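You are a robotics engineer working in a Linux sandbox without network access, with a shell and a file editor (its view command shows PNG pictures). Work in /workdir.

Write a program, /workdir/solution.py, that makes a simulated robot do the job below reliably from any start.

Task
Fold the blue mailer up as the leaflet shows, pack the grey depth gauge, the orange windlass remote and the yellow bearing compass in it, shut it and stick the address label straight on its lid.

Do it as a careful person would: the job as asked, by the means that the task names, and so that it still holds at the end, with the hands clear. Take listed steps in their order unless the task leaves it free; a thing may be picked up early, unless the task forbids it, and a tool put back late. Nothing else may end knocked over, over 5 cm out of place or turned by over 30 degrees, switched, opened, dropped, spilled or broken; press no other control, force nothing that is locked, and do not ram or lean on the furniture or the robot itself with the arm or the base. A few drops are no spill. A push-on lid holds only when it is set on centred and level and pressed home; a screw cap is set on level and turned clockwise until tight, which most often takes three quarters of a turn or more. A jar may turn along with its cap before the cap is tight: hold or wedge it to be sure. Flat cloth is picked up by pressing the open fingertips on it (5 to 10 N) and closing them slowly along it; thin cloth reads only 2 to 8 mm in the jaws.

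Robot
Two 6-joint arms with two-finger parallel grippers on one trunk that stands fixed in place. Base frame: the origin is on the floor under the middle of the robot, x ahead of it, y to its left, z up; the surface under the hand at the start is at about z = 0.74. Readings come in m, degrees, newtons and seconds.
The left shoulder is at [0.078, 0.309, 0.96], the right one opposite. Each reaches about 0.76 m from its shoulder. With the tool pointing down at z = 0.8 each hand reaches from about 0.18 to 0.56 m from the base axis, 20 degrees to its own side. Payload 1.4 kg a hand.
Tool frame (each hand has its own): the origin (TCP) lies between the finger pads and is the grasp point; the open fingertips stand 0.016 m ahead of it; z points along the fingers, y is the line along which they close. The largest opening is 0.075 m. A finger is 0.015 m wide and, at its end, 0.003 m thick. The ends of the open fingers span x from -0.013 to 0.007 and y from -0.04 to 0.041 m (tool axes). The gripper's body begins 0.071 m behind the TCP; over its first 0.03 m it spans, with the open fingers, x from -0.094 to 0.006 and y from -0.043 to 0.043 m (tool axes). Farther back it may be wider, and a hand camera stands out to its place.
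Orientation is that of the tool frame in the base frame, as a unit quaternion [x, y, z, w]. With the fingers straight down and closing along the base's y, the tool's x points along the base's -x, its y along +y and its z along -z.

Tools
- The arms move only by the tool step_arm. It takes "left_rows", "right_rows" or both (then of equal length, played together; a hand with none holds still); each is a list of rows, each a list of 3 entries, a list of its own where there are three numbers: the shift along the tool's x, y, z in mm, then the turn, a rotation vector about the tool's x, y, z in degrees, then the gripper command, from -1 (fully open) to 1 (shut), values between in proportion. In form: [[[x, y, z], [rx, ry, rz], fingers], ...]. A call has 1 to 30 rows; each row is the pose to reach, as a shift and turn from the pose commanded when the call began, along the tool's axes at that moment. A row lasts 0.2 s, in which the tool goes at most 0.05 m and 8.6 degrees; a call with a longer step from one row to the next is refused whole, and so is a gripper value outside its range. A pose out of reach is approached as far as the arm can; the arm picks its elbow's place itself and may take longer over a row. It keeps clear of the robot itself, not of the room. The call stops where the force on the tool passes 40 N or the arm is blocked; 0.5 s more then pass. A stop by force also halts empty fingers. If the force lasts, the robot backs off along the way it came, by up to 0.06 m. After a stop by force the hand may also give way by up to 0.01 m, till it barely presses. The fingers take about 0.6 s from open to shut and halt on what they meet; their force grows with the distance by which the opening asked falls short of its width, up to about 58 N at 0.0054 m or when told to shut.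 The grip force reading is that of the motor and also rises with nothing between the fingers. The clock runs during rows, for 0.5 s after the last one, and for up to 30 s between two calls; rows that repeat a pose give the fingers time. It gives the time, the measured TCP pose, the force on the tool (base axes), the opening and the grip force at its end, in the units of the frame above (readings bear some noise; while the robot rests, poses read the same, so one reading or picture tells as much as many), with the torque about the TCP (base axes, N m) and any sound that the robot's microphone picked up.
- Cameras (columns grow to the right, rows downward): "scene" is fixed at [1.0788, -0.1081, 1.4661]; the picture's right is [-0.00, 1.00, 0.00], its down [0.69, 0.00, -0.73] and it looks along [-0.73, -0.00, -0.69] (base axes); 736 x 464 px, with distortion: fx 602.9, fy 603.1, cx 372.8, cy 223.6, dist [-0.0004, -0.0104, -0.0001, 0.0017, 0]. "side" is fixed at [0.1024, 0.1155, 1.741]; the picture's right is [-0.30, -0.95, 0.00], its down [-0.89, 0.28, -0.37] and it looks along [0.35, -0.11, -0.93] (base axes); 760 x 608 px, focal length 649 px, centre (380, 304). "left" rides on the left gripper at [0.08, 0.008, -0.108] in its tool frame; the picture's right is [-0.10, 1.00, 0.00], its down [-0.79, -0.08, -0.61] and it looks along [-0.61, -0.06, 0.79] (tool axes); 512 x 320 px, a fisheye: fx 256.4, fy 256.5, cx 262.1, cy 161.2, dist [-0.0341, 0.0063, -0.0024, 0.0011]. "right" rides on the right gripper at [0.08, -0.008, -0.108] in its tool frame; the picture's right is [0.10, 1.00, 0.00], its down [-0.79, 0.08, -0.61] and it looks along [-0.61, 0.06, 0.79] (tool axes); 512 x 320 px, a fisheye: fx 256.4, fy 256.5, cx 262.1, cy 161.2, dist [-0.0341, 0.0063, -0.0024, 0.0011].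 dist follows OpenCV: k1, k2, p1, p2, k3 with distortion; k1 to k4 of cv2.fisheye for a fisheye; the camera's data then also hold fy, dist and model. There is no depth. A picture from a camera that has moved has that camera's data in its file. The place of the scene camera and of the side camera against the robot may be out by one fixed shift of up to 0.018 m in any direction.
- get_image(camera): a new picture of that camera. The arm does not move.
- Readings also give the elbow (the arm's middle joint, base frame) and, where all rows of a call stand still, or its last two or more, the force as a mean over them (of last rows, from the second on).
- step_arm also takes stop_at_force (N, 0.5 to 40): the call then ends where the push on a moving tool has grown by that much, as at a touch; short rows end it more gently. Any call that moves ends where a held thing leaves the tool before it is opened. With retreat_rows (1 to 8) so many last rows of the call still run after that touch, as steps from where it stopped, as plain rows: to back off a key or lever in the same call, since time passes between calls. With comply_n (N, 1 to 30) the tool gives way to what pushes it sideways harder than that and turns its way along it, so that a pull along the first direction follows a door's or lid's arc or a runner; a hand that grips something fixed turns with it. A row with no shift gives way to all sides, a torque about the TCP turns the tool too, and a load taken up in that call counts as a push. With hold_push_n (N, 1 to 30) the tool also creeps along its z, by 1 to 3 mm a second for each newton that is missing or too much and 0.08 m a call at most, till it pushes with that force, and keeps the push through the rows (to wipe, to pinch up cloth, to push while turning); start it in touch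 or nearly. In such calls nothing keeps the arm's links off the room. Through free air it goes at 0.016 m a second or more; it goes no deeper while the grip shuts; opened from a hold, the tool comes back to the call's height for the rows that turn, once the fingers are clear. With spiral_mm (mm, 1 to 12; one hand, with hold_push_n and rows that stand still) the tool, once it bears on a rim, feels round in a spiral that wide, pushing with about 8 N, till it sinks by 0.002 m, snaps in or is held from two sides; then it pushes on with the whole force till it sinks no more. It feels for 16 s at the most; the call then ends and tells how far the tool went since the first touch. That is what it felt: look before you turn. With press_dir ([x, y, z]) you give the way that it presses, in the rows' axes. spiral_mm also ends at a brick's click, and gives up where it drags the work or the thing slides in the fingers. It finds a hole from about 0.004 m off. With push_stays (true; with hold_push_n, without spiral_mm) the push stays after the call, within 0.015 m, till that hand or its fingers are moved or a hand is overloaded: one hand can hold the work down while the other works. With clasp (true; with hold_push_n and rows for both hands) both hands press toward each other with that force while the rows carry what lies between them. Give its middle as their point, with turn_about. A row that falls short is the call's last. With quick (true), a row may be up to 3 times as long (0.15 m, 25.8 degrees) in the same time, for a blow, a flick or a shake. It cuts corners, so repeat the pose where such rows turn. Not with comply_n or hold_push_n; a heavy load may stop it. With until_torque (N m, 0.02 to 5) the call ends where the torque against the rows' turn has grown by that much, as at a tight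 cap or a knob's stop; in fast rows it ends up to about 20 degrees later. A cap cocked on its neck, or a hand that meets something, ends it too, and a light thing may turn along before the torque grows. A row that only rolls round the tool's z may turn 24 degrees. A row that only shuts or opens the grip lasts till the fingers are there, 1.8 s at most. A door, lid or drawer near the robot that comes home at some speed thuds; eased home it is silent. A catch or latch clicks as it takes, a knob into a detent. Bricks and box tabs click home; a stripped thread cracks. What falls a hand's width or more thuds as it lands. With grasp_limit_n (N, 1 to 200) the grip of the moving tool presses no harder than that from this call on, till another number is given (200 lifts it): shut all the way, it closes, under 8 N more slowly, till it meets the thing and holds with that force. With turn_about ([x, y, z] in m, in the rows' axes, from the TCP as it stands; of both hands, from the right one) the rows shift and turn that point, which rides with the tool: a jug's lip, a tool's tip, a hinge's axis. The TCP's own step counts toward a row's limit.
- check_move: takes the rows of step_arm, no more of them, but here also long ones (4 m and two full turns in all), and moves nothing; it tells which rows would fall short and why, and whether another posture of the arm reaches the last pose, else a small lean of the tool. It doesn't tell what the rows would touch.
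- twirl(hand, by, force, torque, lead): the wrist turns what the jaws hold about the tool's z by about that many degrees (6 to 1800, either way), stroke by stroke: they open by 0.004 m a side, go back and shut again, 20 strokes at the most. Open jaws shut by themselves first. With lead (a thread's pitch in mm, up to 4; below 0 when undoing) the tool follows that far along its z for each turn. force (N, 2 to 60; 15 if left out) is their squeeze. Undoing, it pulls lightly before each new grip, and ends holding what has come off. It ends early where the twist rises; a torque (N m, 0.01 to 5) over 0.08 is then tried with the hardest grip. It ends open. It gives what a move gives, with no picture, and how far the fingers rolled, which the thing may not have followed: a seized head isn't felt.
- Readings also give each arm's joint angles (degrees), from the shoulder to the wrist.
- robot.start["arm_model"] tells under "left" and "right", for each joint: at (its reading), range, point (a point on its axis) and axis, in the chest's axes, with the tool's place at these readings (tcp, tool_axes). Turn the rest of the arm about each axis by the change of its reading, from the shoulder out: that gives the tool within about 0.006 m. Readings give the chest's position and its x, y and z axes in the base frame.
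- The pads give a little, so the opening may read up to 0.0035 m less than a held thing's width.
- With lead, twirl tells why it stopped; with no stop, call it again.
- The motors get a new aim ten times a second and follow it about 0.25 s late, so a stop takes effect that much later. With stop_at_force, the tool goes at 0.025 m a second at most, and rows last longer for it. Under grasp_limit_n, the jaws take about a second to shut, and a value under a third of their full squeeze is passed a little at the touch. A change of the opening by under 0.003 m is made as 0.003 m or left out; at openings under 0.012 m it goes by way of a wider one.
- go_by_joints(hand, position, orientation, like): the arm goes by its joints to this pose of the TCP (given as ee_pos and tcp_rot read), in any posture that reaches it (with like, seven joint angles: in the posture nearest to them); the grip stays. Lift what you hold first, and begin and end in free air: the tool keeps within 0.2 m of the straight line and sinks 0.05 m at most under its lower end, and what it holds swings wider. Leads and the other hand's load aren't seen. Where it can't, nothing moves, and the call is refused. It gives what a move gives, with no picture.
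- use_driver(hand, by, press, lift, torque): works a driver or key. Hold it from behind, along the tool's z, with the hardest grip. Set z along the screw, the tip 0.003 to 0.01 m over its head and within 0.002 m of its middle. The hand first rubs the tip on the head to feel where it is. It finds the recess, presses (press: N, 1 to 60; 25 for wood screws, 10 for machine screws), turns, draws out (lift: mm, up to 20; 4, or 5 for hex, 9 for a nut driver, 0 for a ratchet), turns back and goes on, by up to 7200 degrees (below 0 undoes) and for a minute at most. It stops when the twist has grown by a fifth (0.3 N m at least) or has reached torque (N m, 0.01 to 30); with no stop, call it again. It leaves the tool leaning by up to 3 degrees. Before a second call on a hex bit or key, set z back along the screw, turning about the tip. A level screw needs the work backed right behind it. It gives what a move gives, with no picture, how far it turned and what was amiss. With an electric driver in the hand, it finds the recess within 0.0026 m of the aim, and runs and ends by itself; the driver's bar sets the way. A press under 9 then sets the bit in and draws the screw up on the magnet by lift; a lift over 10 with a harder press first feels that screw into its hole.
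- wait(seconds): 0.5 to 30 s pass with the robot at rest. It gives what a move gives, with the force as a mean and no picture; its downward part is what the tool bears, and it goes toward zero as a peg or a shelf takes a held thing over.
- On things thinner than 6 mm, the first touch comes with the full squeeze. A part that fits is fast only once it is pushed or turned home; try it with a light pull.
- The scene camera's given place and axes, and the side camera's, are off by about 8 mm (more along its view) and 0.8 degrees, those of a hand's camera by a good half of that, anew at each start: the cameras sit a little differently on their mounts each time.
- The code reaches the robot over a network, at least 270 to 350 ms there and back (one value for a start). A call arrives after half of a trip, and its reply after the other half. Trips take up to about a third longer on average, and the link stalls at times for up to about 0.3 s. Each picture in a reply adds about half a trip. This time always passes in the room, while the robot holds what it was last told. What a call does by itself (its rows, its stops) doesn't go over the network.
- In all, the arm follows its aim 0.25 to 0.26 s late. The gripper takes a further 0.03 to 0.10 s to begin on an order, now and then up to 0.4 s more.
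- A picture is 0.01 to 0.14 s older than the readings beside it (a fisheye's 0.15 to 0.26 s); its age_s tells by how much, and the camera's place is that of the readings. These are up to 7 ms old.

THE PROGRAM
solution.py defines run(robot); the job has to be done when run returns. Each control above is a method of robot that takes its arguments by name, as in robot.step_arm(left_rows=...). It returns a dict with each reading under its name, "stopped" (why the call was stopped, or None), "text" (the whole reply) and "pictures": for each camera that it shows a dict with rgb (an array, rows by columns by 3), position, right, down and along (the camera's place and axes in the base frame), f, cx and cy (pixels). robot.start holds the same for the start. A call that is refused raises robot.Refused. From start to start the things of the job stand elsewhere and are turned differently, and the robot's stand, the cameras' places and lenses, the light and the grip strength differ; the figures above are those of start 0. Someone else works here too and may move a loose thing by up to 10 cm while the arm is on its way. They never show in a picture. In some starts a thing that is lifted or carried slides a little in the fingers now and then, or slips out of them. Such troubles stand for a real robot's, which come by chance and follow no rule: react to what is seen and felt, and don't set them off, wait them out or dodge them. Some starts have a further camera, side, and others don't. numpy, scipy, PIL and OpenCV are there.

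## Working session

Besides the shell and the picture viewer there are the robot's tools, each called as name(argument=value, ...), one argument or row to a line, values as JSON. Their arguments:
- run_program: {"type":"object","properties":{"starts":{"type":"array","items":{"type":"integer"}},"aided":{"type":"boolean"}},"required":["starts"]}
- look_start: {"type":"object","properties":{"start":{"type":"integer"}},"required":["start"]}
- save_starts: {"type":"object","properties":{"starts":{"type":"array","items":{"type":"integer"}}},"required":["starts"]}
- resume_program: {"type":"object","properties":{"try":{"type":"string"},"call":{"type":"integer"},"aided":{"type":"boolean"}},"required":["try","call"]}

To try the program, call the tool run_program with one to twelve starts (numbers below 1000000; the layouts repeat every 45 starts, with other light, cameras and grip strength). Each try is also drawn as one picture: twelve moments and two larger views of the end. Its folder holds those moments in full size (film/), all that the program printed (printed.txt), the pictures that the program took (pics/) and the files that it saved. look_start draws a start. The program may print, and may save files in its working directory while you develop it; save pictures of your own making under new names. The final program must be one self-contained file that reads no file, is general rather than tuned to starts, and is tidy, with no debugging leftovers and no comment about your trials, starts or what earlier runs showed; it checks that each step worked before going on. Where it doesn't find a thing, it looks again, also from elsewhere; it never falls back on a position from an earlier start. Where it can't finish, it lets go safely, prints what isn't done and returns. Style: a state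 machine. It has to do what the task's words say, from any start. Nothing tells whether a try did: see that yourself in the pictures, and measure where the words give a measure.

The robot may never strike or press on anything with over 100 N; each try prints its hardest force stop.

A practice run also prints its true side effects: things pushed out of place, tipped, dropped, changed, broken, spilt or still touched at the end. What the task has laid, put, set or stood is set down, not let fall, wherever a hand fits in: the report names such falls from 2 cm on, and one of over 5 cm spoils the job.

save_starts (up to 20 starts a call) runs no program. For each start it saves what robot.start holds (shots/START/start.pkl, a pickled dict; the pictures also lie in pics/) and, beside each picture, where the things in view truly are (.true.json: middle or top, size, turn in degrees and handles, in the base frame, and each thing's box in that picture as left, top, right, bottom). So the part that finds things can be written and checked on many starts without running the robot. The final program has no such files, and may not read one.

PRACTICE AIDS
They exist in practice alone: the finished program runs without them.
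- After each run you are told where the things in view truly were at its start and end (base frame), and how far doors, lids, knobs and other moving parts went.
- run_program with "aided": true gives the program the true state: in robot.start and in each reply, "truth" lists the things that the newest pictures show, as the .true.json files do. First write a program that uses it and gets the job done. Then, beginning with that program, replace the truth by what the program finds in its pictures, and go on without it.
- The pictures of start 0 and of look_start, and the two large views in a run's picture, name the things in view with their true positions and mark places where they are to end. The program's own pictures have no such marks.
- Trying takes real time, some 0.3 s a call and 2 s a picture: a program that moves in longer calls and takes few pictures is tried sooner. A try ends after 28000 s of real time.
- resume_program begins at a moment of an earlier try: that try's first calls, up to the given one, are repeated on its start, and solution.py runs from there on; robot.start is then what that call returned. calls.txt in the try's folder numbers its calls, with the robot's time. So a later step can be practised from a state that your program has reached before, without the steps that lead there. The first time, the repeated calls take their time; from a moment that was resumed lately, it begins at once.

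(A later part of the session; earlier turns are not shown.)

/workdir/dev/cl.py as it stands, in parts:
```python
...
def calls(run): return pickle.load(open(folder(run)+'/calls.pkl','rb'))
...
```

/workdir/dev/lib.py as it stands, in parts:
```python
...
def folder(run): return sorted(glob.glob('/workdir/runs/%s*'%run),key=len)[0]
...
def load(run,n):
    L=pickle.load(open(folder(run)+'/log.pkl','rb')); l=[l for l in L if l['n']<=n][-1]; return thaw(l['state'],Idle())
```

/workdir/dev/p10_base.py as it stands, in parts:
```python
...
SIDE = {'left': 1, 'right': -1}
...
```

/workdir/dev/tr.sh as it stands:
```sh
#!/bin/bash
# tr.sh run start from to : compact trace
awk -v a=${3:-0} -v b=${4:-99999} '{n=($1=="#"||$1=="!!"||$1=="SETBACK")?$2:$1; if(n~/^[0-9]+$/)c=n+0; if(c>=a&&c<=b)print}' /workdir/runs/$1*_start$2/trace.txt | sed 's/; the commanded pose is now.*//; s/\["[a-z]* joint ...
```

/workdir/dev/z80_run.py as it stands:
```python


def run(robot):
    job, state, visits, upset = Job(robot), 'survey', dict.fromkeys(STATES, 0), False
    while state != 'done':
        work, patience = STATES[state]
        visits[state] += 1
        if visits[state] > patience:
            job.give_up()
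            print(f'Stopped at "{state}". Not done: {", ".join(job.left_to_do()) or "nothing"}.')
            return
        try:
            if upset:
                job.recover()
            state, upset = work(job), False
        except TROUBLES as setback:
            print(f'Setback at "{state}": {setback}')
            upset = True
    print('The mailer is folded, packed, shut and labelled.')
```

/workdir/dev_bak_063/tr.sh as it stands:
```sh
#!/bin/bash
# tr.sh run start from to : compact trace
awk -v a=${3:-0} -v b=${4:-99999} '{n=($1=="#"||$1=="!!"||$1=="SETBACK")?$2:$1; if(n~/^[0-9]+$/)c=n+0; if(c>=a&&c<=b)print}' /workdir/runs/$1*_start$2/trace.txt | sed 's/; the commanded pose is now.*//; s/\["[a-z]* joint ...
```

```bash
cd /workdir/dev; W=210 ./tr.sh 077 101 712 735; W=210 ./tr.sh 077 103 66 80;  W=210 ./tr.sh 077 103 760 785; python3 - <<'EOF'
from lib import *
for r,ns in(('077_start101',(725,726)),('077_start103',(76,77,775,776))):
    for c in pickle.load(open(folder(r)+'/calls.pkl','rb')):
        if c['n'] in ns:
            h=[h for h in SIDE if c['rows'][h]][0]; a=c['arms'][h]; print(c['n'],c['stack'][:6],c['rows'],a['pose'][:3,3],a['pose'][:3,2],a['meant'][:3,3],a['force'],a['opening'],a['reading'])
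EOF
```

```text
 712 sight gauge True 0.58 (0.693 0.277 92) [0.694, 0.277, 0.758] yaw -89 tilt 0
 !! 726 row 8 (left hand): the arm was blocked (hand on something outside)
 SETBACK 726 row 8 (left hand): the arm was blocked (hand on something outside)
 735 look ls q0.74 (0.369 -0.001 1) | 
 69 look rs q0.83 (0.434 -0.218 23) | 
 !! 77 row 16 (right hand): the arm was blocked (hand on something outside)
 SETBACK 77 row 16 (right hand): the arm was blocked (hand on something outside)
 761 sight gauge True 0.63 (0.656 0.117 87) [0.661, 0.117, 0.758] yaw -94 tilt 0
 !! 776 row 1 (left hand): the arm was blocked (hand on something outside)
 SETBACK 776 row 1 (left hand): the arm was blocked (hand on something outside)
 783 look ls q0.72 (0.368 -0.120 -0) | 
 785 look ls q0.74 (0.369 -0.120 -0) | 
# 785 fetch an item t1761 cpu413 | Rtop=82 Rinner=97 Linner=99 Ltop=80
725 ['play', 'follow', 'rake_item', '<genexpr>', 'fetch_item', 'drive'] {'left': 1, 'right': 0} [0.633 0.276 0.776] [ 0.788 -0.041 -0.615] [0.624 0.276 0.766] [1.1 1.9 7.9] 0.0295 [ -2.088  50.42    5.498 -18.599  -1.112  -2.127]
726 ['play', 'follow', 'rake_item', '<genexpr>', 'fetch_item', 'drive'] {'left': 8, 'right': 0} [0.607 0.275 0.784] [ 0.818 -0.044 -0.573] [0.589 0.275 0.766] [-0.5  0.4  0.2] 0.0295 [ -2.245  45.221  16.714 -27.539  -1.05   -2.151]
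76 ['play', 'move', 'pinch', 'crease_flaps', 'drive', 'run'] {'left': 0, 'right': 8} [ 0.494 -0.413  0.763] [ 0.585  0.077 -0.807] [ 0.498 -0.411  0.765] [-0.2  0.3 16.4] 0.064 [-15.296  37.057  25.364  -6.034  12.3   -38.269]
77 ['play', 'move', 'pinch', 'crease_flaps', 'drive', 'run'] {'left': 0, 'right': 16} [ 0.496 -0.404  0.78 ] [ 0.732 -0.242 -0.636] [ 0.493 -0.4    0.774] [ 0.   0.2 -1. ] 0.0554 [ -4.904  35.363  40.314 -35.126 -11.132 -45.151]
775 ['play', 'follow', 'rake_item', '<genexpr>', 'fetch_item', 'drive'] {'left': 8, 'right': 0} [0.561 0.123 0.778] [ 0.747 -0.247 -0.618] [0.548 0.126 0.768] [3.3 0.  7.9] 0.0302 [-19.443  42.987  20.737 -29.288   1.09   -9.923]
776 ['play', 'follow', 'rake_item', '<genexpr>', 'fetch_item', 'drive'] {'left': 1, 'right': 0} [0.569 0.124 0.787] [ 0.773 -0.247 -0.584] [0.548 0.126 0.768] [-0.1 -0.5  0.2] 0.0302 [-19.25   42.622  20.694 -31.288   1.418  -9.547]
```

```bash
cd /workdir/dev; ls; wc -l p*.py z80_run.py; cat mk.sh; cat ed.py
```

```text
cl.py
dry
dry.py
dry_all.txt
e40.py
e41.py
e42.py
e43.py
e44.py
e45.py
ed.py
edges.pkl
hyp.pkl
last.py
lay.py
lib.py
mk.sh
mo.py
mont.py
old
old2
p10_base.py
p15_body.py
p20_model.py
p25_view.py
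p30_fit.py
p40_arm.py
p42_room.py
p44_things.py
p45_eyes.py
p50_work.py
p55_flap.py
p56_lid.py
p57_pack.py
p58_label.py
p60_hands.py
p70_job.py
pk.py
pr.sh
prof.out
prof.py
rs.sh
sec.py
syn.py
t100.py
t101.py
t102.py
t36.py
t37.py
t38.py
t39.py
t40.py
t41.py
t42.py
t43.py
t44.py
t45.py
t46.py
t47.py
t48.py
t49.py
t50.py
t51.py
t52.py
t60.py
t61.py
t62.py
t63.py
t64.py
t65.py
t66.py
t67.py
t68.py
t69.py
t70.py
t71.py
t72.py
t80.py
t81.py
t82.py
t83.py
t84.py
t85.py
t86.py
t87.py
t88.py
t89.py
t90.py
t91.py
t92.py
t93.py
t94.py
t95.py
t96.py
t97.py
t98.py
t99.py
t_cal.py
things.pkl
tr.sh
util.py
wet.py
x_dev.py
z80_run.py
zoom.py
   195 p10_base.py
    60 p15_body.py
    82 p20_model.py
    99 p25_view.py
   229 p30_fit.py
   231 p40_arm.py
   154 p42_room.py
   109 p44_things.py
   123 p45_eyes.py
   269 p50_work.py
   310 p55_flap.py
   111 p56_lid.py
    71 p57_pack.py
    64 p58_label.py
   443 p60_hands.py
   535 p70_job.py
    18 pk.py
     5 prof.py
    19 z80_run.py
  3127 total
#!/bin/bash
cd /workdir/dev; cat p[0-9][0-9]_*.py "$@" > ../solution.py; python3 -m py_compile ../solution.py; date
def sub(f,a,b):
    s=open(f).read(); assert s.count(a)==1,(f,a,s.count(a)); open(f,'w').write(s.replace(a,b))
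def cut(f,a,b,new=''):
    s=open(f).read(); assert s.count(a)==1,(f,a,s.count(a)); i=s.index(a); k=s.index(b,i) if b else len(s); open(f,'w').write(s[:i]+new+s[k:])
```

```bash
cd /workdir/dev; cat p56_lid.py
```

```text
# ---------------------------------------------------------------- ways to close the lid

TUCK_LEVER = 0.044


def squeeze(states, name, along, out, lean, cant, flip):
    """Folds a wing far over with one fingertip while the other finger lies behind the lid."""
    flip, touch, base = sign(flip), [name, 'lid'], Flap(states[0].folded({name: 0}), name)
    local = turn(Y, cant) @ turn(Z, lean) @ turn(Y, 90) @ leaning(90 * flip)
    lead = 0.0005 - 0.0055 * np.tanh(local[..., 0, 0] * 20)

    def step(state, clear=0.0, wider=0.0):
        flap, angle = Flap(state, name), state.folds[name]
        contact = flap.point(along, out, -CARD / 2 - clear)
        height = (contact - base.frame[:3, 3]) @ base.axes[:, 2]
        opening = np.maximum((height + CARD / 2 + 0.002) / abs(local[..., 2, 1]) - 0.003 * (angle < 90), 0.006) + wider
        side = flip * (opening / 2 + 0.003 * (angle < 90) - wider / 2)
        pose = tool_at(base.axes @ local, contact, vector(lead, side, TIP))
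        force = state.efforts[name] * flap.moment / out * math.sin(math.radians(angle)) * (clear == 0)
        return Step(pose, opening, scaled(-base.axes[:, 0], force), contact, state, touch)

    first, last = states[0], states[-1]
    free = step(last, 0.001, 0.014)
    return Manoeuvre(
        margins=[(Flap(first, name).inside(along, out) - 0.008) / 0.005], liking=-(cant / 40) ** 2,
        hover=[step(first, 0.022)], enter=[step(first, 0.005)], fold=[step(state) for state in states[1:-1]],
        leave=[step(last), free, Step(backed_off(free.pose, 0.06), free.opening, card=last, touch=touch)])


def shut(mailer, along, reach, first_tilt, lean, flip):
    """One fingertip on the tuck tips the lid over. With the other one on the lid, reach from its front, it then bends
    the tuck in and leads it behind the front wall, and that other one presses the lid home."""
    flip, rest, start, touch = sign(flip), mailer.folds['tuck'], mailer.folds['lid'], ['tuck', 'lid']
    over = np.clip(start + 1, 50, 56)
    states = bending(mailer, {'lid': np.clip(start + 0.5, 20, 56), 'tuck': rest + 9}, {'lid': over, 'tuck': rest + 15},
                     *({'lid': min(over + k, 56), 'tuck': max(angle, rest + 16)} for k, angle in enumerate((76, 88, 98, 107, 115), 1)),
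                     {'lid': 59}, {'lid': 63, 'tuck': 114}, {'lid': 67, 'tuck': 111})
    count = sum(state.folds['tuck'] < rest + 15.5 for state in states)

    def tips(state, clear=0.0):
        lid = Flap(state, 'lid')
        return Flap(state, 'tuck').point(along, TUCK_LEVER, -CARD / 2 - clear), lid.point(along, lid.length - reach, -CARD / 2 - clear)

    def jaws(state):
        chord = np.subtract(*tips(state)) @ mailer.place[:3, :3]
        return np.degrees(np.arctan2(-chord[..., 2], -chord[..., 0])), size(chord)

    def held(tilt, opening, point, finger):
        rotation = mailer.place[:3, :3] @ turn(Y, -tilt) @ leaning(90 * flip, 0, lean)
        return tool_at(rotation, point, vector(corner(lean), finger * flip * (opening / 2 + 0.0005), TIP))

    def tipping(state, clear=0.0):
        share = (state.folds['lid'] - start) / (over - start) if start < 40 else 1
        tilt, opening = jaws(states[count - 1] if start < 40 else state)
        contact, opening = tips(state, clear + 0.002 * (1 - share))[0], 0.02 + share * (opening - 0.02)
        force = 2.0 * (clear == 0) * Flap(state, 'tuck').axes[:, 2]
        return Step(held(first_tilt + share * (tilt - 3 - first_tilt), opening, contact, 1), opening, force, contact, state, touch)

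    def leading(state):
        (front, rear), (tilt, opening), lid, tuck = tips(state), jaws(state), Flap(state, 'lid'), Flap(state, 'tuck')
        bend = 0.9 * state.efforts['tuck'] * tuck.moment / TUCK_LEVER * tuck.axes[:, 2]
        closing = cross(front - lid.point(along, 0), bend) @ -lid.axes[:, 1]
        bear = scaled(lid.axes[:, 2], np.maximum(state.efforts['lid'] * lid.moment - closing, 0) / (lid.length - reach))
        return Step(held(tilt, opening, front, 1), opening, bend + bear, front, state, touch, opening - 0.0005, cross(rear - front, bear))

    def pressing(angle, tilt, opening, force, clear=0.0):
        state = mailer.folded({'lid': angle, 'tuck': 176 - 0.95 * angle})
        contact = tips(state, clear)[1]
        return Step(held(tilt, opening, contact, -1), opening, force * Flap(state, 'lid').axes[:, 2], contact, state, touch)

    tilt, opening = jaws(states[-1])
    return Manoeuvre(
        liking=-(lean / 60) ** 2 - (along / 0.05) ** 2 - (first_tilt / 60) ** 2 - ((reach - 0.035) / 0.03) ** 2, snug=0.3,
        hover=[tipping(mailer, 0.02)], enter=[tipping(mailer, 0.004)], tip=[tipping(state) for state in states[:count]],
        lead=[leading(state) for state in states[count:]],
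        press=[pressing(68, tilt - 8, opening + 0.008, 3), pressing(70, 18, 0.066, 3), pressing(80, 10, 0.07, 4), pressing(91, 4, 0.07, 5)],
        leave=[pressing(90, 4, 0.07, 0, clear) for clear in (0.003, 0.035)])


def press_home(mailer, along, *angles):
    """Presses a lid down with the shut fingers, its tuck being already behind the front wall."""
    def step(angle, force=0.0, clear=0.0):
        state = mailer.folded({'lid': angle, 'tuck': 176 - 0.95 * angle})
        lid = Flap(state, 'lid')
        contact = lid.point(along, lid.length - 0.025, -CARD / 2 - clear)
        return Step(tool_at(leaning(*angles), contact), 0, -force * Z, contact, state, ['lid', 'tuck'])

    start = mailer.folds['lid']
    return Manoeuvre(
        liking=-leaning(*angles)[..., 2, 2] - (along / 0.05) ** 2, hover=[step(start, 0, 0.02)],
        press=[step(start, 0, 0.002)] + [step(angle, 7) for angle in np.linspace(start, 91, 4)],
        leave=[step(90, 0, 0.003), step(90, 0, 0.035)])


def backstop(states, along, *angles):
    """Stands the shut fingers on the table, snug against the back wall, so that the mailer cannot be pushed away."""
    rotation = leaning(*angles)
    rim = (FINGER_RIM - (0, 0, TIP)) @ np.swapaxes(rotation, -1, -2)
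    rise = -rim[..., 2].min(-1)
    ahead = np.where(rim[..., 2] + rise[..., None] < 0.072, -rim[..., 0], -1).max(-1)

    def step(back=0.0, up=0.0, snug=0.0, down=0.0, card=None):
        pose = states[0].place @ tool_at(rotation, vector(0.063 + ahead + back, along, rise + up))
        return Step(pose, 0, -down * Z - snug * states[0].place[:3, 0], card=card, touch=['back'])

    return Manoeuvre(
        margins=[(0.022 - ahead) / 0.012], liking=rotation[..., 2, 2] * -0.5 - 20 * ahead,
        hover=[step(0.012, 0.025, card=states[0])], enter=[step(0.004, 0.004), step(0, 0.003, 1), step(0, 0.003, 1)], shut=[],
        work=[step(0, 0, 1.2, 15, state) for state in states], leave=[step(), step(0.012, 0.03, card=states[-1])])
```

```bash
cd /workdir/dev; cat p60_hands.py
```

```text
# ---------------------------------------------------------------- choosing hands and places, and doing the folds

ROOMY, TIGHT = 0.7, 0.45
EITHER = (-1, 1)
ANY_LEAN = [(-180, 180), (-50, 50), (-45, 45)]
BACK_EAR_GRIP = [(0.08, 0.115), (0.02, 0.047), (-90, 120), EITHER]
WALL_GRIP = [(-0.042, 0.03), (0.022, 0.045), (-46, 46), EITHER]
FRONT_GRIP = [(-0.08, 0.08), (0.022, 0.04), (-46, 46), EITHER]
ANY_PUSH = [(0.016, 0.022)] + 2 * [(-180, 180), (-58, 58), (-45, 45)]
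INNER_GRIP = [(-0.045, 0.045), (0.025, 0.052), (-100, 100), EITHER]
ROLL = [(-0.03, 0.025), (-45, 10), (14, 30)]
SEAT = [(-0.02, 0.02), EITHER, (-25, 25), (-14, 14), (0.004, 0.05)]


def card_balls(mailer):
    """The mailer's cut edges as balls in its own frame."""
    index = np.flatnonzero(SAMPLE_CUT & ~SAMPLE_SLIT)[::2]
    points = carry(mailer.at(np.eye(4)).frames()[SAMPLE_PANEL[index]], vector(*SAMPLE_PLACE[index].T, CARD / 2))
    return vector(*points.T, CARD / 2)


def hands_for(name):
    """Both hands, first the one on that panel's side."""
    return ('left', 'right') if name.startswith('left') else ('right', 'left')


def either(hands, build, bounds):
    """The options to do one errand with one of these hands."""
    return [[Errand(hand, build, bounds)] for hand in hands]


class Hands(Workplace):
    """Plans manoeuvres and carries them out.

    An option is a list of errands: the first is to be done now, the others must be possible at the same place.
    """

    def __init__(self, robot):
        super().__init__(robot)
        self.wish = None        # the spot where the mailer had best lie
        self.cramped = 0        # how often in a row no room was found; then other spots and closer shaves are tried
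        self.unsure = {}        # ranges of the folds that were worked on and are not yet measured
        self.letting_go = None  # the hand that helps with one errand, and its steps to leave the mailer
        self.hoist = None       # the hand that holds the back wall up, its step to do so, and its steps to leave
        self.carrier = None     # the hand that carries an item or the label

    def free_hands(self, first='left'):
        busy = self.hoist[0] if self.hoist else self.carrier
        return [hand for hand in (first, OTHER[first]) if hand != busy]

    def states_of(self, worker):
        """A function that gives the states through which a worker takes the mailer, wherever that then lies."""
        folds = [step.card.folds for step in worker().steps][::-2]
        return lambda: [self.mailer] + [self.mailer.folded(state) for state in folds[::-1]]

    def bearing_down(self, press=15):
        """Makes the errands on which the other hand could hold the mailer still for a worker."""
        def hold(worker):
            pushes, states, hand = worker().steps, self.states_of(worker), OTHER[worker.hand]
            if not self.locked:
                return [Errand(hand, lambda *p: bear_down(states(), pushes, press, *p), [
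                    (-0.05, 0.06 if self.mailer.folds['back'] > 3 else 0.24), (-0.16, 0.16), (-180, 180), (-40, 40), (0.035, 0.07)])]
            side = hand if hand in self.locked else self.locked[0]
            return [Errand(hand, lambda *p: wall_grip(states(), side, 12, *p), WALL_GRIP),
                    Errand(hand, lambda *p: wall_grip(states(), 'front', 10, *p), FRONT_GRIP)][:len(self.locked)]
        return hold

    def roomiest(self, errands, other, enough=ROOMY):
        """The plan for the first of the errands that has room, else the best one."""
        plans = []
        for errand in errands:
            plans.append(self.plan(errand, other))
            if plans[-1].margin > enough:
                break
        return max(plans, key=lambda plan: plan.margin)

    def team(self, errand, hold):
        """The least margin and the plans of a worker and its helper, who take turns to make room for each other."""
        teams, other = [], None
        for attempt in range(3):
            worker = self.plan(errand, other)
            if worker.margin < 0 and other is None:
                return worker.margin, worker, None
            helper = self.roomiest(hold(worker), self.sweep(worker))
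            teams.append((min(worker.margin, helper.margin), worker, helper))
            if helper.margin > min(teams[0][1].margin - 0.01, ROOMY) and worker.margin > min(teams[0][1].margin - 0.15, ROOMY):
                break
            other = self.sweep(self.roomiest(hold(worker), self.sweep(worker, 0.08)) if attempt == 0 else helper)
        return max(teams, key=lambda team: team[0])

    def choose(self, options, hold=None):
        """The least margin, the errand and the helper's errand of the first option that has room, else of the best."""
        best = (-np.inf,)
        for errand, *others in options:
            if hold:
                margin, worker, helper = self.team(errand, hold)
            else:
                worker, helper = self.plan(errand, self.parked(OTHER[errand.hand])), None
                margin = worker.margin
            margin = min([margin] + [self.plan(other).margin for other in others if margin > 0])
            best = max(best, (margin, worker, helper), key=lambda choice: choice[0])
            if margin > ROOMY:
                break
        return best

    def station(self, errands):
        """The errands' least margin with the mailer at the spot that suits them best, and that spot."""
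        balls, back, start = card_balls(self.mailer), inverse(self.mailer.place), spot_of(self.mailer.place)
        cuts = np.cumsum([3] + [len(errand.bounds) for errand in errands[:-1]])
        lack = min(self.room.gaps(moved_balls(self.mailer.place, balls)).min(), 0)

        def margins(tries):
            spots, *numbers = np.split(tries, cuts, 1)
            places, halfway = on_table(spots), on_table((spots + start) / 2)
            return np.column_stack(
                [self.room.gaps(moved_balls(places, balls)).min(1) / 0.008, (spots[:, 0] - self.room.edge - 0.06) / 0.025,
                 (self.room.gaps(moved_balls(halfway, balls)).min(1) - lack) / 0.008 + 1.5]
                + [self.margins(errand.hand, errand.build(*own.T), None, places @ back) for errand, own in zip(errands, numbers)])

        wish = self.wish + bool(self.cramped) * self.random.uniform(-1, 1, 3) * (0.04, 0.05, 25)
        bounds = [(0.26, 0.44), (wish[1] - 0.12, wish[1] + 0.1), (-55, 35)]
        best = optimise(lambda tries: merit(margins(tries), -size((tries[:, :3] - wish) / (0.15, 0.5, 80))),
                        *zip(*bounds + [bound for errand in errands for bound in errand.bounds]), self.random, 360, 8)[0]
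        return margins(best[None]).min(), best[:3]

    def way_to(self, spot):
        """Places through which the mailer can slide to a spot without brushing anything, or None."""
        balls, start, share = card_balls(self.mailer), spot_of(self.mailer.place), np.linspace(0, 1, 25)[:, None]

        def places(bends):
            bulge = bends[..., None, :3] * (1 - share) + bends[..., None, 3:] * share
            return on_table(start + share * (spot - start) + 4 * share * (1 - share) * bulge * (0.07, 0.07, 20))

        def gaps(bends):
            return self.room.gaps(moved_balls(places(bends), balls)).min(-1)

        def lack(bends):
            off_table = self.room.edge + 0.05 - places(bends)[..., 0, 3]
            return np.maximum(np.maximum(wanted - gaps(bends), off_table), 0).max(-1)

        bends = np.zeros(6)
        ends = gaps(bends)[[0, -1]]
        wanted = np.minimum(0.008, np.minimum(ends[0] + 0.015 * share, ends[1] + 0.015 * (1 - share)))[:, 0]
        if lack(bends) > 0.002:
            bends = optimise(lambda tries: -lack(tries) - 0.0015 * size(tries), [-1] * 6, [1] * 6, self.random, 80, 7)[0]
        return list(places(bends)[4::4]) if gaps(bends).min() > min(0.0045, *ends) - 0.001 else None

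    def handles(self):
        """The standing flaps by which the mailer can be slid before it has a finished wall."""
        return [side + ' back ear' for side in ('right', 'left') if 65 < self.mailer.folds[side + ' back ear'] < 110]

    def slide(self, spot):
        """Slides the mailer to a spot, by a finished wall or else by a standing ear; tells whether it could.

        A back wall that is half up is held a little higher on the way: were it bent back, the lid would tip the blank over.
        """
        way = self.way_to(spot)
        if way is None:
            return False

        def states():
            back = self.mailer.folds['back']
            led = self.mailer.folded({'back': back + 6 * (20 < back < 70)})
            raised = [led.at(shift(0, 0, 0.002) @ place) for place in [self.mailer.place] + way]
            return [self.mailer] + raised + [self.mailer.at(way[-1])]

        options = [option for side in self.locked for option in either(
            hands_for(side), lambda *p, side=side: wall_grip(states(), side, 0, *p), WALL_GRIP)]
        options = options or [option for name in self.handles() for option in either(
            hands_for(name), lambda *p, name=name: crank(self.mailer, name, [name], states(), [], 0, *p), BACK_EAR_GRIP)]
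        margin, worker, _ = self.choose(options)
        if margin < 0.15:
            return False
        self.park(OTHER[worker.hand])
        steps = self.arrive(worker)
        self.grasp(worker.hand, steps)
        arm, legs = self.arms[worker.hand], steps['work'][1:-1]
        for passed, leg in zip(legs[:1] + legs, legs):
            self.motion.move(worker.hand, leg, speed=0.012, rate=3)
            lag, angle = apart(arm.pose, arm.meant)
            if lag > 0.016 or angle > 4.5:
                self.mailer = self.mailer.at(on_table(spot_of(passed.card.place)))
                self.motion.move(worker.hand, passed, speed=0.012, rate=3)
                raise Setback('the mailer has caught on something')
        self.motion.settle([worker.hand])
        self.mailer = steps['work'][-1].card
        self.motion.move(worker.hand, steps['work'][-1:] + steps['leave'], speed=0.015, slips=3)
        self.look(self.eyes.views(worker.hand, 'scene'), 0.007, 3)
        return True

    def prepare(self, options, hold=None):
        """Plans an errand and its helper, if need be after sliding the mailer to where there is room for them."""
        margin, worker, helper = self.choose(options, hold)
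        if margin < TIGHT and (self.locked or self.handles()) and self.mailer.folds['lid'] < 60:
            stations = []
            for errands in 3 * options:
                stations.append(self.station(errands))
                if max(stations, key=lambda station: station[0])[0] > (ROOMY if len(stations) < len(options) else TIGHT):
                    break
            for better, spot in sorted(stations, key=lambda station: -station[0]):
                if better > margin + 0.1 and self.slide(spot):
                    margin, worker, helper = self.choose(options, hold)
                    break
        self.cramped = 0 if margin > max(0.05 - 0.15 * self.cramped, -0.55) else self.cramped + 1
        if self.cramped:
            raise Setback('there is no room for the hands')
        return worker, helper

    def arrive(self, errand, doubts=(), held=None):
        """Takes a hand to the start of its errand, looks at the mailer again, and gives the manoeuvre."""
        first, before = errand()['hover'][0], self.mailer.place
        self.travel(errand.hand, first.pose, first.told, held)
        self.look(self.eyes.views(errand.hand, 'scene'), doubts=doubts)
        way, angle = apart(before, self.mailer.place)
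        if way > 0.012 or angle > 5:
            raise Setback('the mailer has moved')
        steps = errand()
        self.motion.move(errand.hand, steps['hover'])
        self.motion.settle([errand.hand])
        return steps

    def mistrust(self, names):
        """Notes that these panels, or those that carry them, may not stand as they were thought to."""
        for name in (set(names) | {PANELS[name][0] for name in names}) & set(NAMES[1:]) - set(self.fast_panels()):
            angle = self.mailer.folds[name]
            self.unsure[name] = (min(angle - 5, max(angle - 25, 0)), angle + 25)

    def grasp(self, hand, steps, force=25, thinnest=0.001):
        self.motion.move(hand, steps['enter'], speed=0.006)
        for limit in sorted({25, force}) if steps['shut'] else ():
            self.motion.move(hand, steps['shut'], grasp_limit_n=limit)
            if self.arms[hand].opening < thinnest:
                self.mistrust(steps['enter'][-1].touch)
                raise Setback('the fingers hold nothing')

    def begin(self, options, hold=None, doubts=()):
        """Plans one of the options, sets the helper on if it has one, and takes the worker to its start."""
        if self.hoist:
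            worker = self.roomiest([errand for errand, *_ in options if errand.hand != self.hoist[0]], self.posture(self.hoist[0]))
            if worker.margin < 0.05:
                self.cramped = 1
                raise Setback('there is no room beside the hand that holds the back wall')
            return worker, self.arrive(worker, doubts)
        worker, helper = self.prepare(options, hold)
        self.park(worker.hand if helper else OTHER[worker.hand])
        if helper:
            steps = self.arrive(helper)
            self.grasp(helper.hand, steps)
            self.motion.move(helper.hand, steps['work'][-1], speed=0.008)
            self.letting_go = helper.hand, steps['leave']
        return worker, self.arrive(worker, doubts)

    def let_go(self):
        if self.letting_go:
            (hand, steps), self.letting_go = self.letting_go, None
            self.motion.move(hand, steps, speed=0.015, slips=3)

    def lower_hoist(self):
        if self.hoist:
            (hand, _, steps), self.hoist = self.hoist, None
            self.letting_go = hand, steps
        self.let_go()

    def verify(self, hand, expected):
        """Lets go of the mailer and measures the folds that were worked on."""
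        self.mailer = self.mailer.folded(expected)
        self.let_go()
        self.measure(self.free_hands(hand), self.unsure)
        self.unsure = {}

    def withdraw(self, hand):
        """Frees a hand from whatever it was doing, far enough for its fingers to be clear of a wall between them."""
        arm, card = self.arms[hand], self.mailer.frames()
        pose, squeezing = arm.pose, arm.grip < arm.opening - 0.0008
        opening = min(arm.opening + 0.018, OPEN) if squeezing else arm.opening

        def margin(tool):
            joints, stretch = arm.true.solve(tool)
            margins = self.room.margins(Posture(arm, joints, opening), card, self.posture(OTHER[hand]))
            return min(margins.min(), stretch / 5, 1.3)

        if squeezing or arm.load.any() or margin(pose) < 1.3 or carry(pose, (0, 0, TIP))[2] < TABLE + 0.075:
            ways = [length * unit(Z * up - pose[:3, 2]) for length in (0.08, 0.045) for up in (0, 0.6, 3)]
            away = max((shift(*way) @ pose for way in ways), key=margin)
            self.motion.move(hand, [Step(pose, opening)] * 3 + [Step(away, opening)], speed=0.012, slips=3, grasp_limit_n=200)

    def recover(self):
        """After a setback: takes the hands away and looks how things stand."""
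        if self.mailer is None:
            return
        helper, self.letting_go = self.letting_go and self.letting_go[0], None
        if self.hoist and (self.cramped or self.arms[self.hoist[0]].opening < 0.001):
            helper, self.hoist = self.hoist[0], None
            self.unsure['back'] = (30, 90)
        if self.hoist:
            self.motion.move(*self.hoist[:2], speed=0.008, slips=3)
        free = self.free_hands(OTHER[helper or 'right'])
        for hand in free:
            self.withdraw(hand)
        for hand in free:
            self.park(hand)
        if self.eyes.calibrated:
            middle = carry(self.mailer.place, 0.03 * Z)
            self.look([self.behold(free[self.random.integers(len(free))], middle), self.eyes.view('scene')], 0.01, 4,
                      ranges=self.unsure)
            self.measure(free, self.unsure)
            self.unsure = {}

    def pinch(self, name, along):
        """Creases a flat flap, so that its edge stands off the table."""
        worker, steps = self.begin(self.pinching(name, along))
        hand, rest = worker.hand, self.mailer.folds[name]
        self.unsure = {name: (0, 40)}
        self.motion.move(hand, steps['land'], speed=0.004)
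        self.motion.move(hand, steps['squeeze'], grasp_limit_n=8)
        for part in (steps['lift'][:4], steps['lift'][4:]):
            self.motion.move(hand, part, grasp_limit_n=8, rate=3)
        caught = self.arms[hand].opening > 1.5 * steps['lift'][0].told
        self.motion.wait(10 if caught else 0.5)
        self.motion.move(hand, steps['leave'], grasp_limit_n=200, slips=3)
        self.verify(hand, {name: 0.6 * (rest + worker.numbers[3]) - 7 if caught else rest})

    def pinching(self, name, along):
        return either(hands_for(name), lambda *p: edge_pinch(self.mailer, name, *p), [along, EITHER, (-35, 35), (31, 50)])

    def push_over(self, name, along, top, press):
        """Pushes a creased flap far over, so that it springs back to upright."""
        def states():
            angles = [angle for angle in (35, 55, 75, 95, 115, 130, 139) if self.mailer.folds[name] + 5 < angle < top - 3]
            return [self.mailer] + [self.mailer.folded({name: angle}) for angle in angles + [top, 0.595 * top]]

        worker, steps = self.begin(either(hands_for(name), lambda *p: push(states(), name, name, *p), [along] + ANY_PUSH),
                                   self.bearing_down(press), {name: 3})
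        hand, ears = worker.hand, [side + ' front ear' for side in SIDE if name == 'front']
        self.unsure = {name: (0, 105)} | dict.fromkeys(ears, (-25, -5))
        self.motion.move(hand, steps['enter'], speed=0.004)
        boost = self.motion.bear(hand, steps['fold'], speed=0.008)
        self.motion.follow({hand: [steps['fold'][-1].boosted(boost)]}, speed=0.008)
        self.motion.wait(12)
        self.motion.move(hand, [step.boosted(min(boost, 1)) for step in steps['leave']], speed=0.015)
        self.verify(hand, {name: 0.595 * top} | dict.fromkeys(ears, -14))

    def cranking(self, name, crease, tops, bounds, hands, end=None, gap=0.022):
        """The options to crank a crease by a flap. A flap that leads another crease is held a little farther in,
        because card that is bent back does not spring back."""
        def build(top, *grip):
            mailer = self.mailer.folded({name: self.mailer.folds[name] + 7 * (name != crease)})
            return stroke(mailer, name, crease, top, springs_to(top) if end is None else end, 5 * (name != crease), *grip, gap=gap)

        return [option for top in tops for option in either(hands, lambda *p, top=top: build(top, *p), bounds)]

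    def crank_over(self, crease, options, doubts, force=200):
        worker, steps = self.begin(options, self.bearing_down(), doubts)
        hand, top = worker.hand, steps['work'][-1].card.folds[crease]
        self.grasp(hand, steps, force)
        rest = self.mailer.folds[crease]
        self.unsure = {crease: (min(rest, top) - 10, max(rest, 0.6 * top) + 6)}
        self.motion.move(hand, steps['work'])
        self.motion.wait(10)
        self.motion.move(hand, steps['ease'] + steps['leave'], speed=0.02, slips=3)
        self.verify(hand, {crease: top if top < rest else max(0.59 * top - (7 if crease == 'back' else 2), rest)})

    def squeeze_over(self, name, top):
        """Folds a wing far over against the lid, so that it springs back to square."""
        def build(*p):
            return squeeze([self.mailer] + bending(self.mailer, {name: top}, {name: springs_to(top)}), name, *p)

        worker, steps = self.begin(either(hands_for(name), build, [(0.185, 0.215), (0.04, 0.048), (-75, 75), (0, 25), EITHER]),
                                   self.bearing_down(), {name: 3, 'lid': 3})
        hand, count = worker.hand, 1 + int(np.argmax([step.card.folds[name] for step in steps['fold']]))
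        self.unsure = {name: (30, 110)}
        self.motion.move(hand, steps['enter'], speed=0.012)
        self.motion.move(hand, steps['fold'][:count], speed=0.008, slips=3, grasp_limit_n=200)
        self.motion.wait(10)
        self.motion.move(hand, steps['fold'][count:] + steps['leave'], speed=0.012, slips=3)
        self.verify(hand, {name: 0.58 * top})

    def raising(self, side, folds=()):
        def states():
            mailer = self.mailer.folded(dict(folds))
            rest = np.array([mailer.folds[name] for name in wall_parts(side)])
            bends = [(angle, rest[1] + 5 * give, rest[2] + 11 * give) for angle, give in
                     ((7, 0.4), (18, 0.8), (32, 1), (48, 1), (64, 1), (80, 1), (88, 1)) if angle > rest[0] + 4]
            return [mailer] + [mailer.folded(dict(zip(wall_parts(side), bend))) for bend in bends + [(48, *rest[1:])]]

        return Errand(side, lambda *p: push(states(), side + ' inner', side + ' outer', *p), [(-0.035, 0.035)] + ANY_PUSH)

    def rolling(self, side, folds=()):
        return Errand(side, lambda *p: roll(self.mailer.folded(dict(folds)), side, *p), ROLL)

    def raise_side(self, side):
        """Creases a side wall by pushing its inner wall up."""
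        outer, _, inner = wall_parts(side)
        steps = self.begin([[self.raising(side)]], self.bearing_down(), {inner: 3})[1]
        self.unsure = {outer: (0, 70), inner: (0, 80)}
        self.motion.move(side, steps['enter'], speed=0.004)
        self.motion.move(side, steps['fold'], speed=0.008)
        self.motion.wait(4)
        self.motion.move(side, steps['leave'], speed=0.015)
        self.verify(side, {outer: 45, inner: self.mailer.folds[inner] + 2})

    def roll_side(self, side):
        outer, top, inner = wall_parts(side)
        steps = self.begin([[self.rolling(side)]], self.bearing_down(), {outer: 3, inner: 3})[1]
        self.unsure, clicks = {outer: (30, 90), inner: (10, 110)}, self.motion.clicks
        self.motion.move(side, steps['enter'] + steps['bend'][:3], speed=0.01, grasp_limit_n=200)
        self.motion.follow({side: steps['bend'][3:]}, 0.004, speed=0.006, slips=3)
        self.mailer = self.mailer.folded({top: 54})
        self.motion.follow({side: steps['comb']}, 0.004, speed=0.006, slips=3)
        self.motion.wait(8)
        self.motion.follow({side: steps['squeeze']}, 0.003, speed=0.004, slips=3)
        for again, light in (([], 6), ([(steps['again'], 6)], 11)):
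            for part, force in again + [(steps['shut'][:2], 50), (steps['shut'][2:], 50)] + [([step] * 2, light) for step in steps['drag']]:
                if self.motion.clicks == clicks:
                    self.motion.move(side, part, speed=0.002, slips=3, grasp_limit_n=force)
        self.motion.move(side, steps['leave'], speed=0.012, slips=3, grasp_limit_n=200)
        self.check_lock(side, clicks)

    def seat_side(self, side):
        clicks, options = self.motion.clicks, either(hands_for(side), lambda *p: seat(self.mailer, side, *p), SEAT)
        worker, steps = self.begin(options, doubts={side + ' outer': 2})
        self.unsure = {side + ' outer': (30, 90), side + ' inner': (10, 110)}
        self.motion.move(worker.hand, steps['enter'], speed=0.008)
        for step in steps['work']:
            self.motion.move(worker.hand, [step] * 2, speed=0.003)
        self.motion.move(worker.hand, steps['leave'], speed=0.01)
        self.check_lock(side, clicks)

    def check_lock(self, side, clicks):
        """Takes a wall as locked if its tabs have clicked, and else measures how it stands."""
        standing = dict(zip(wall_parts(side), (90, 82, 98)))
        if self.motion.clicks == clicks:
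            self.verify(side, standing)
            if self.mailer.folds[side + ' outer'] < 82:
                self.mailer = self.mailer.folded({side + ' top': 54, side + ' inner': 62})
            return
        self.locked.append(side)
        self.unsure = {}
        self.mailer = self.mailer.folded(standing | dict.fromkeys(ears_of(side), 90) | {'front': 88.5, 'back': 89})
        self.lower_hoist()
        self.look(self.eyes.views(*SIDE, 'scene'), 0.008, 4, {'lid': 3})
```

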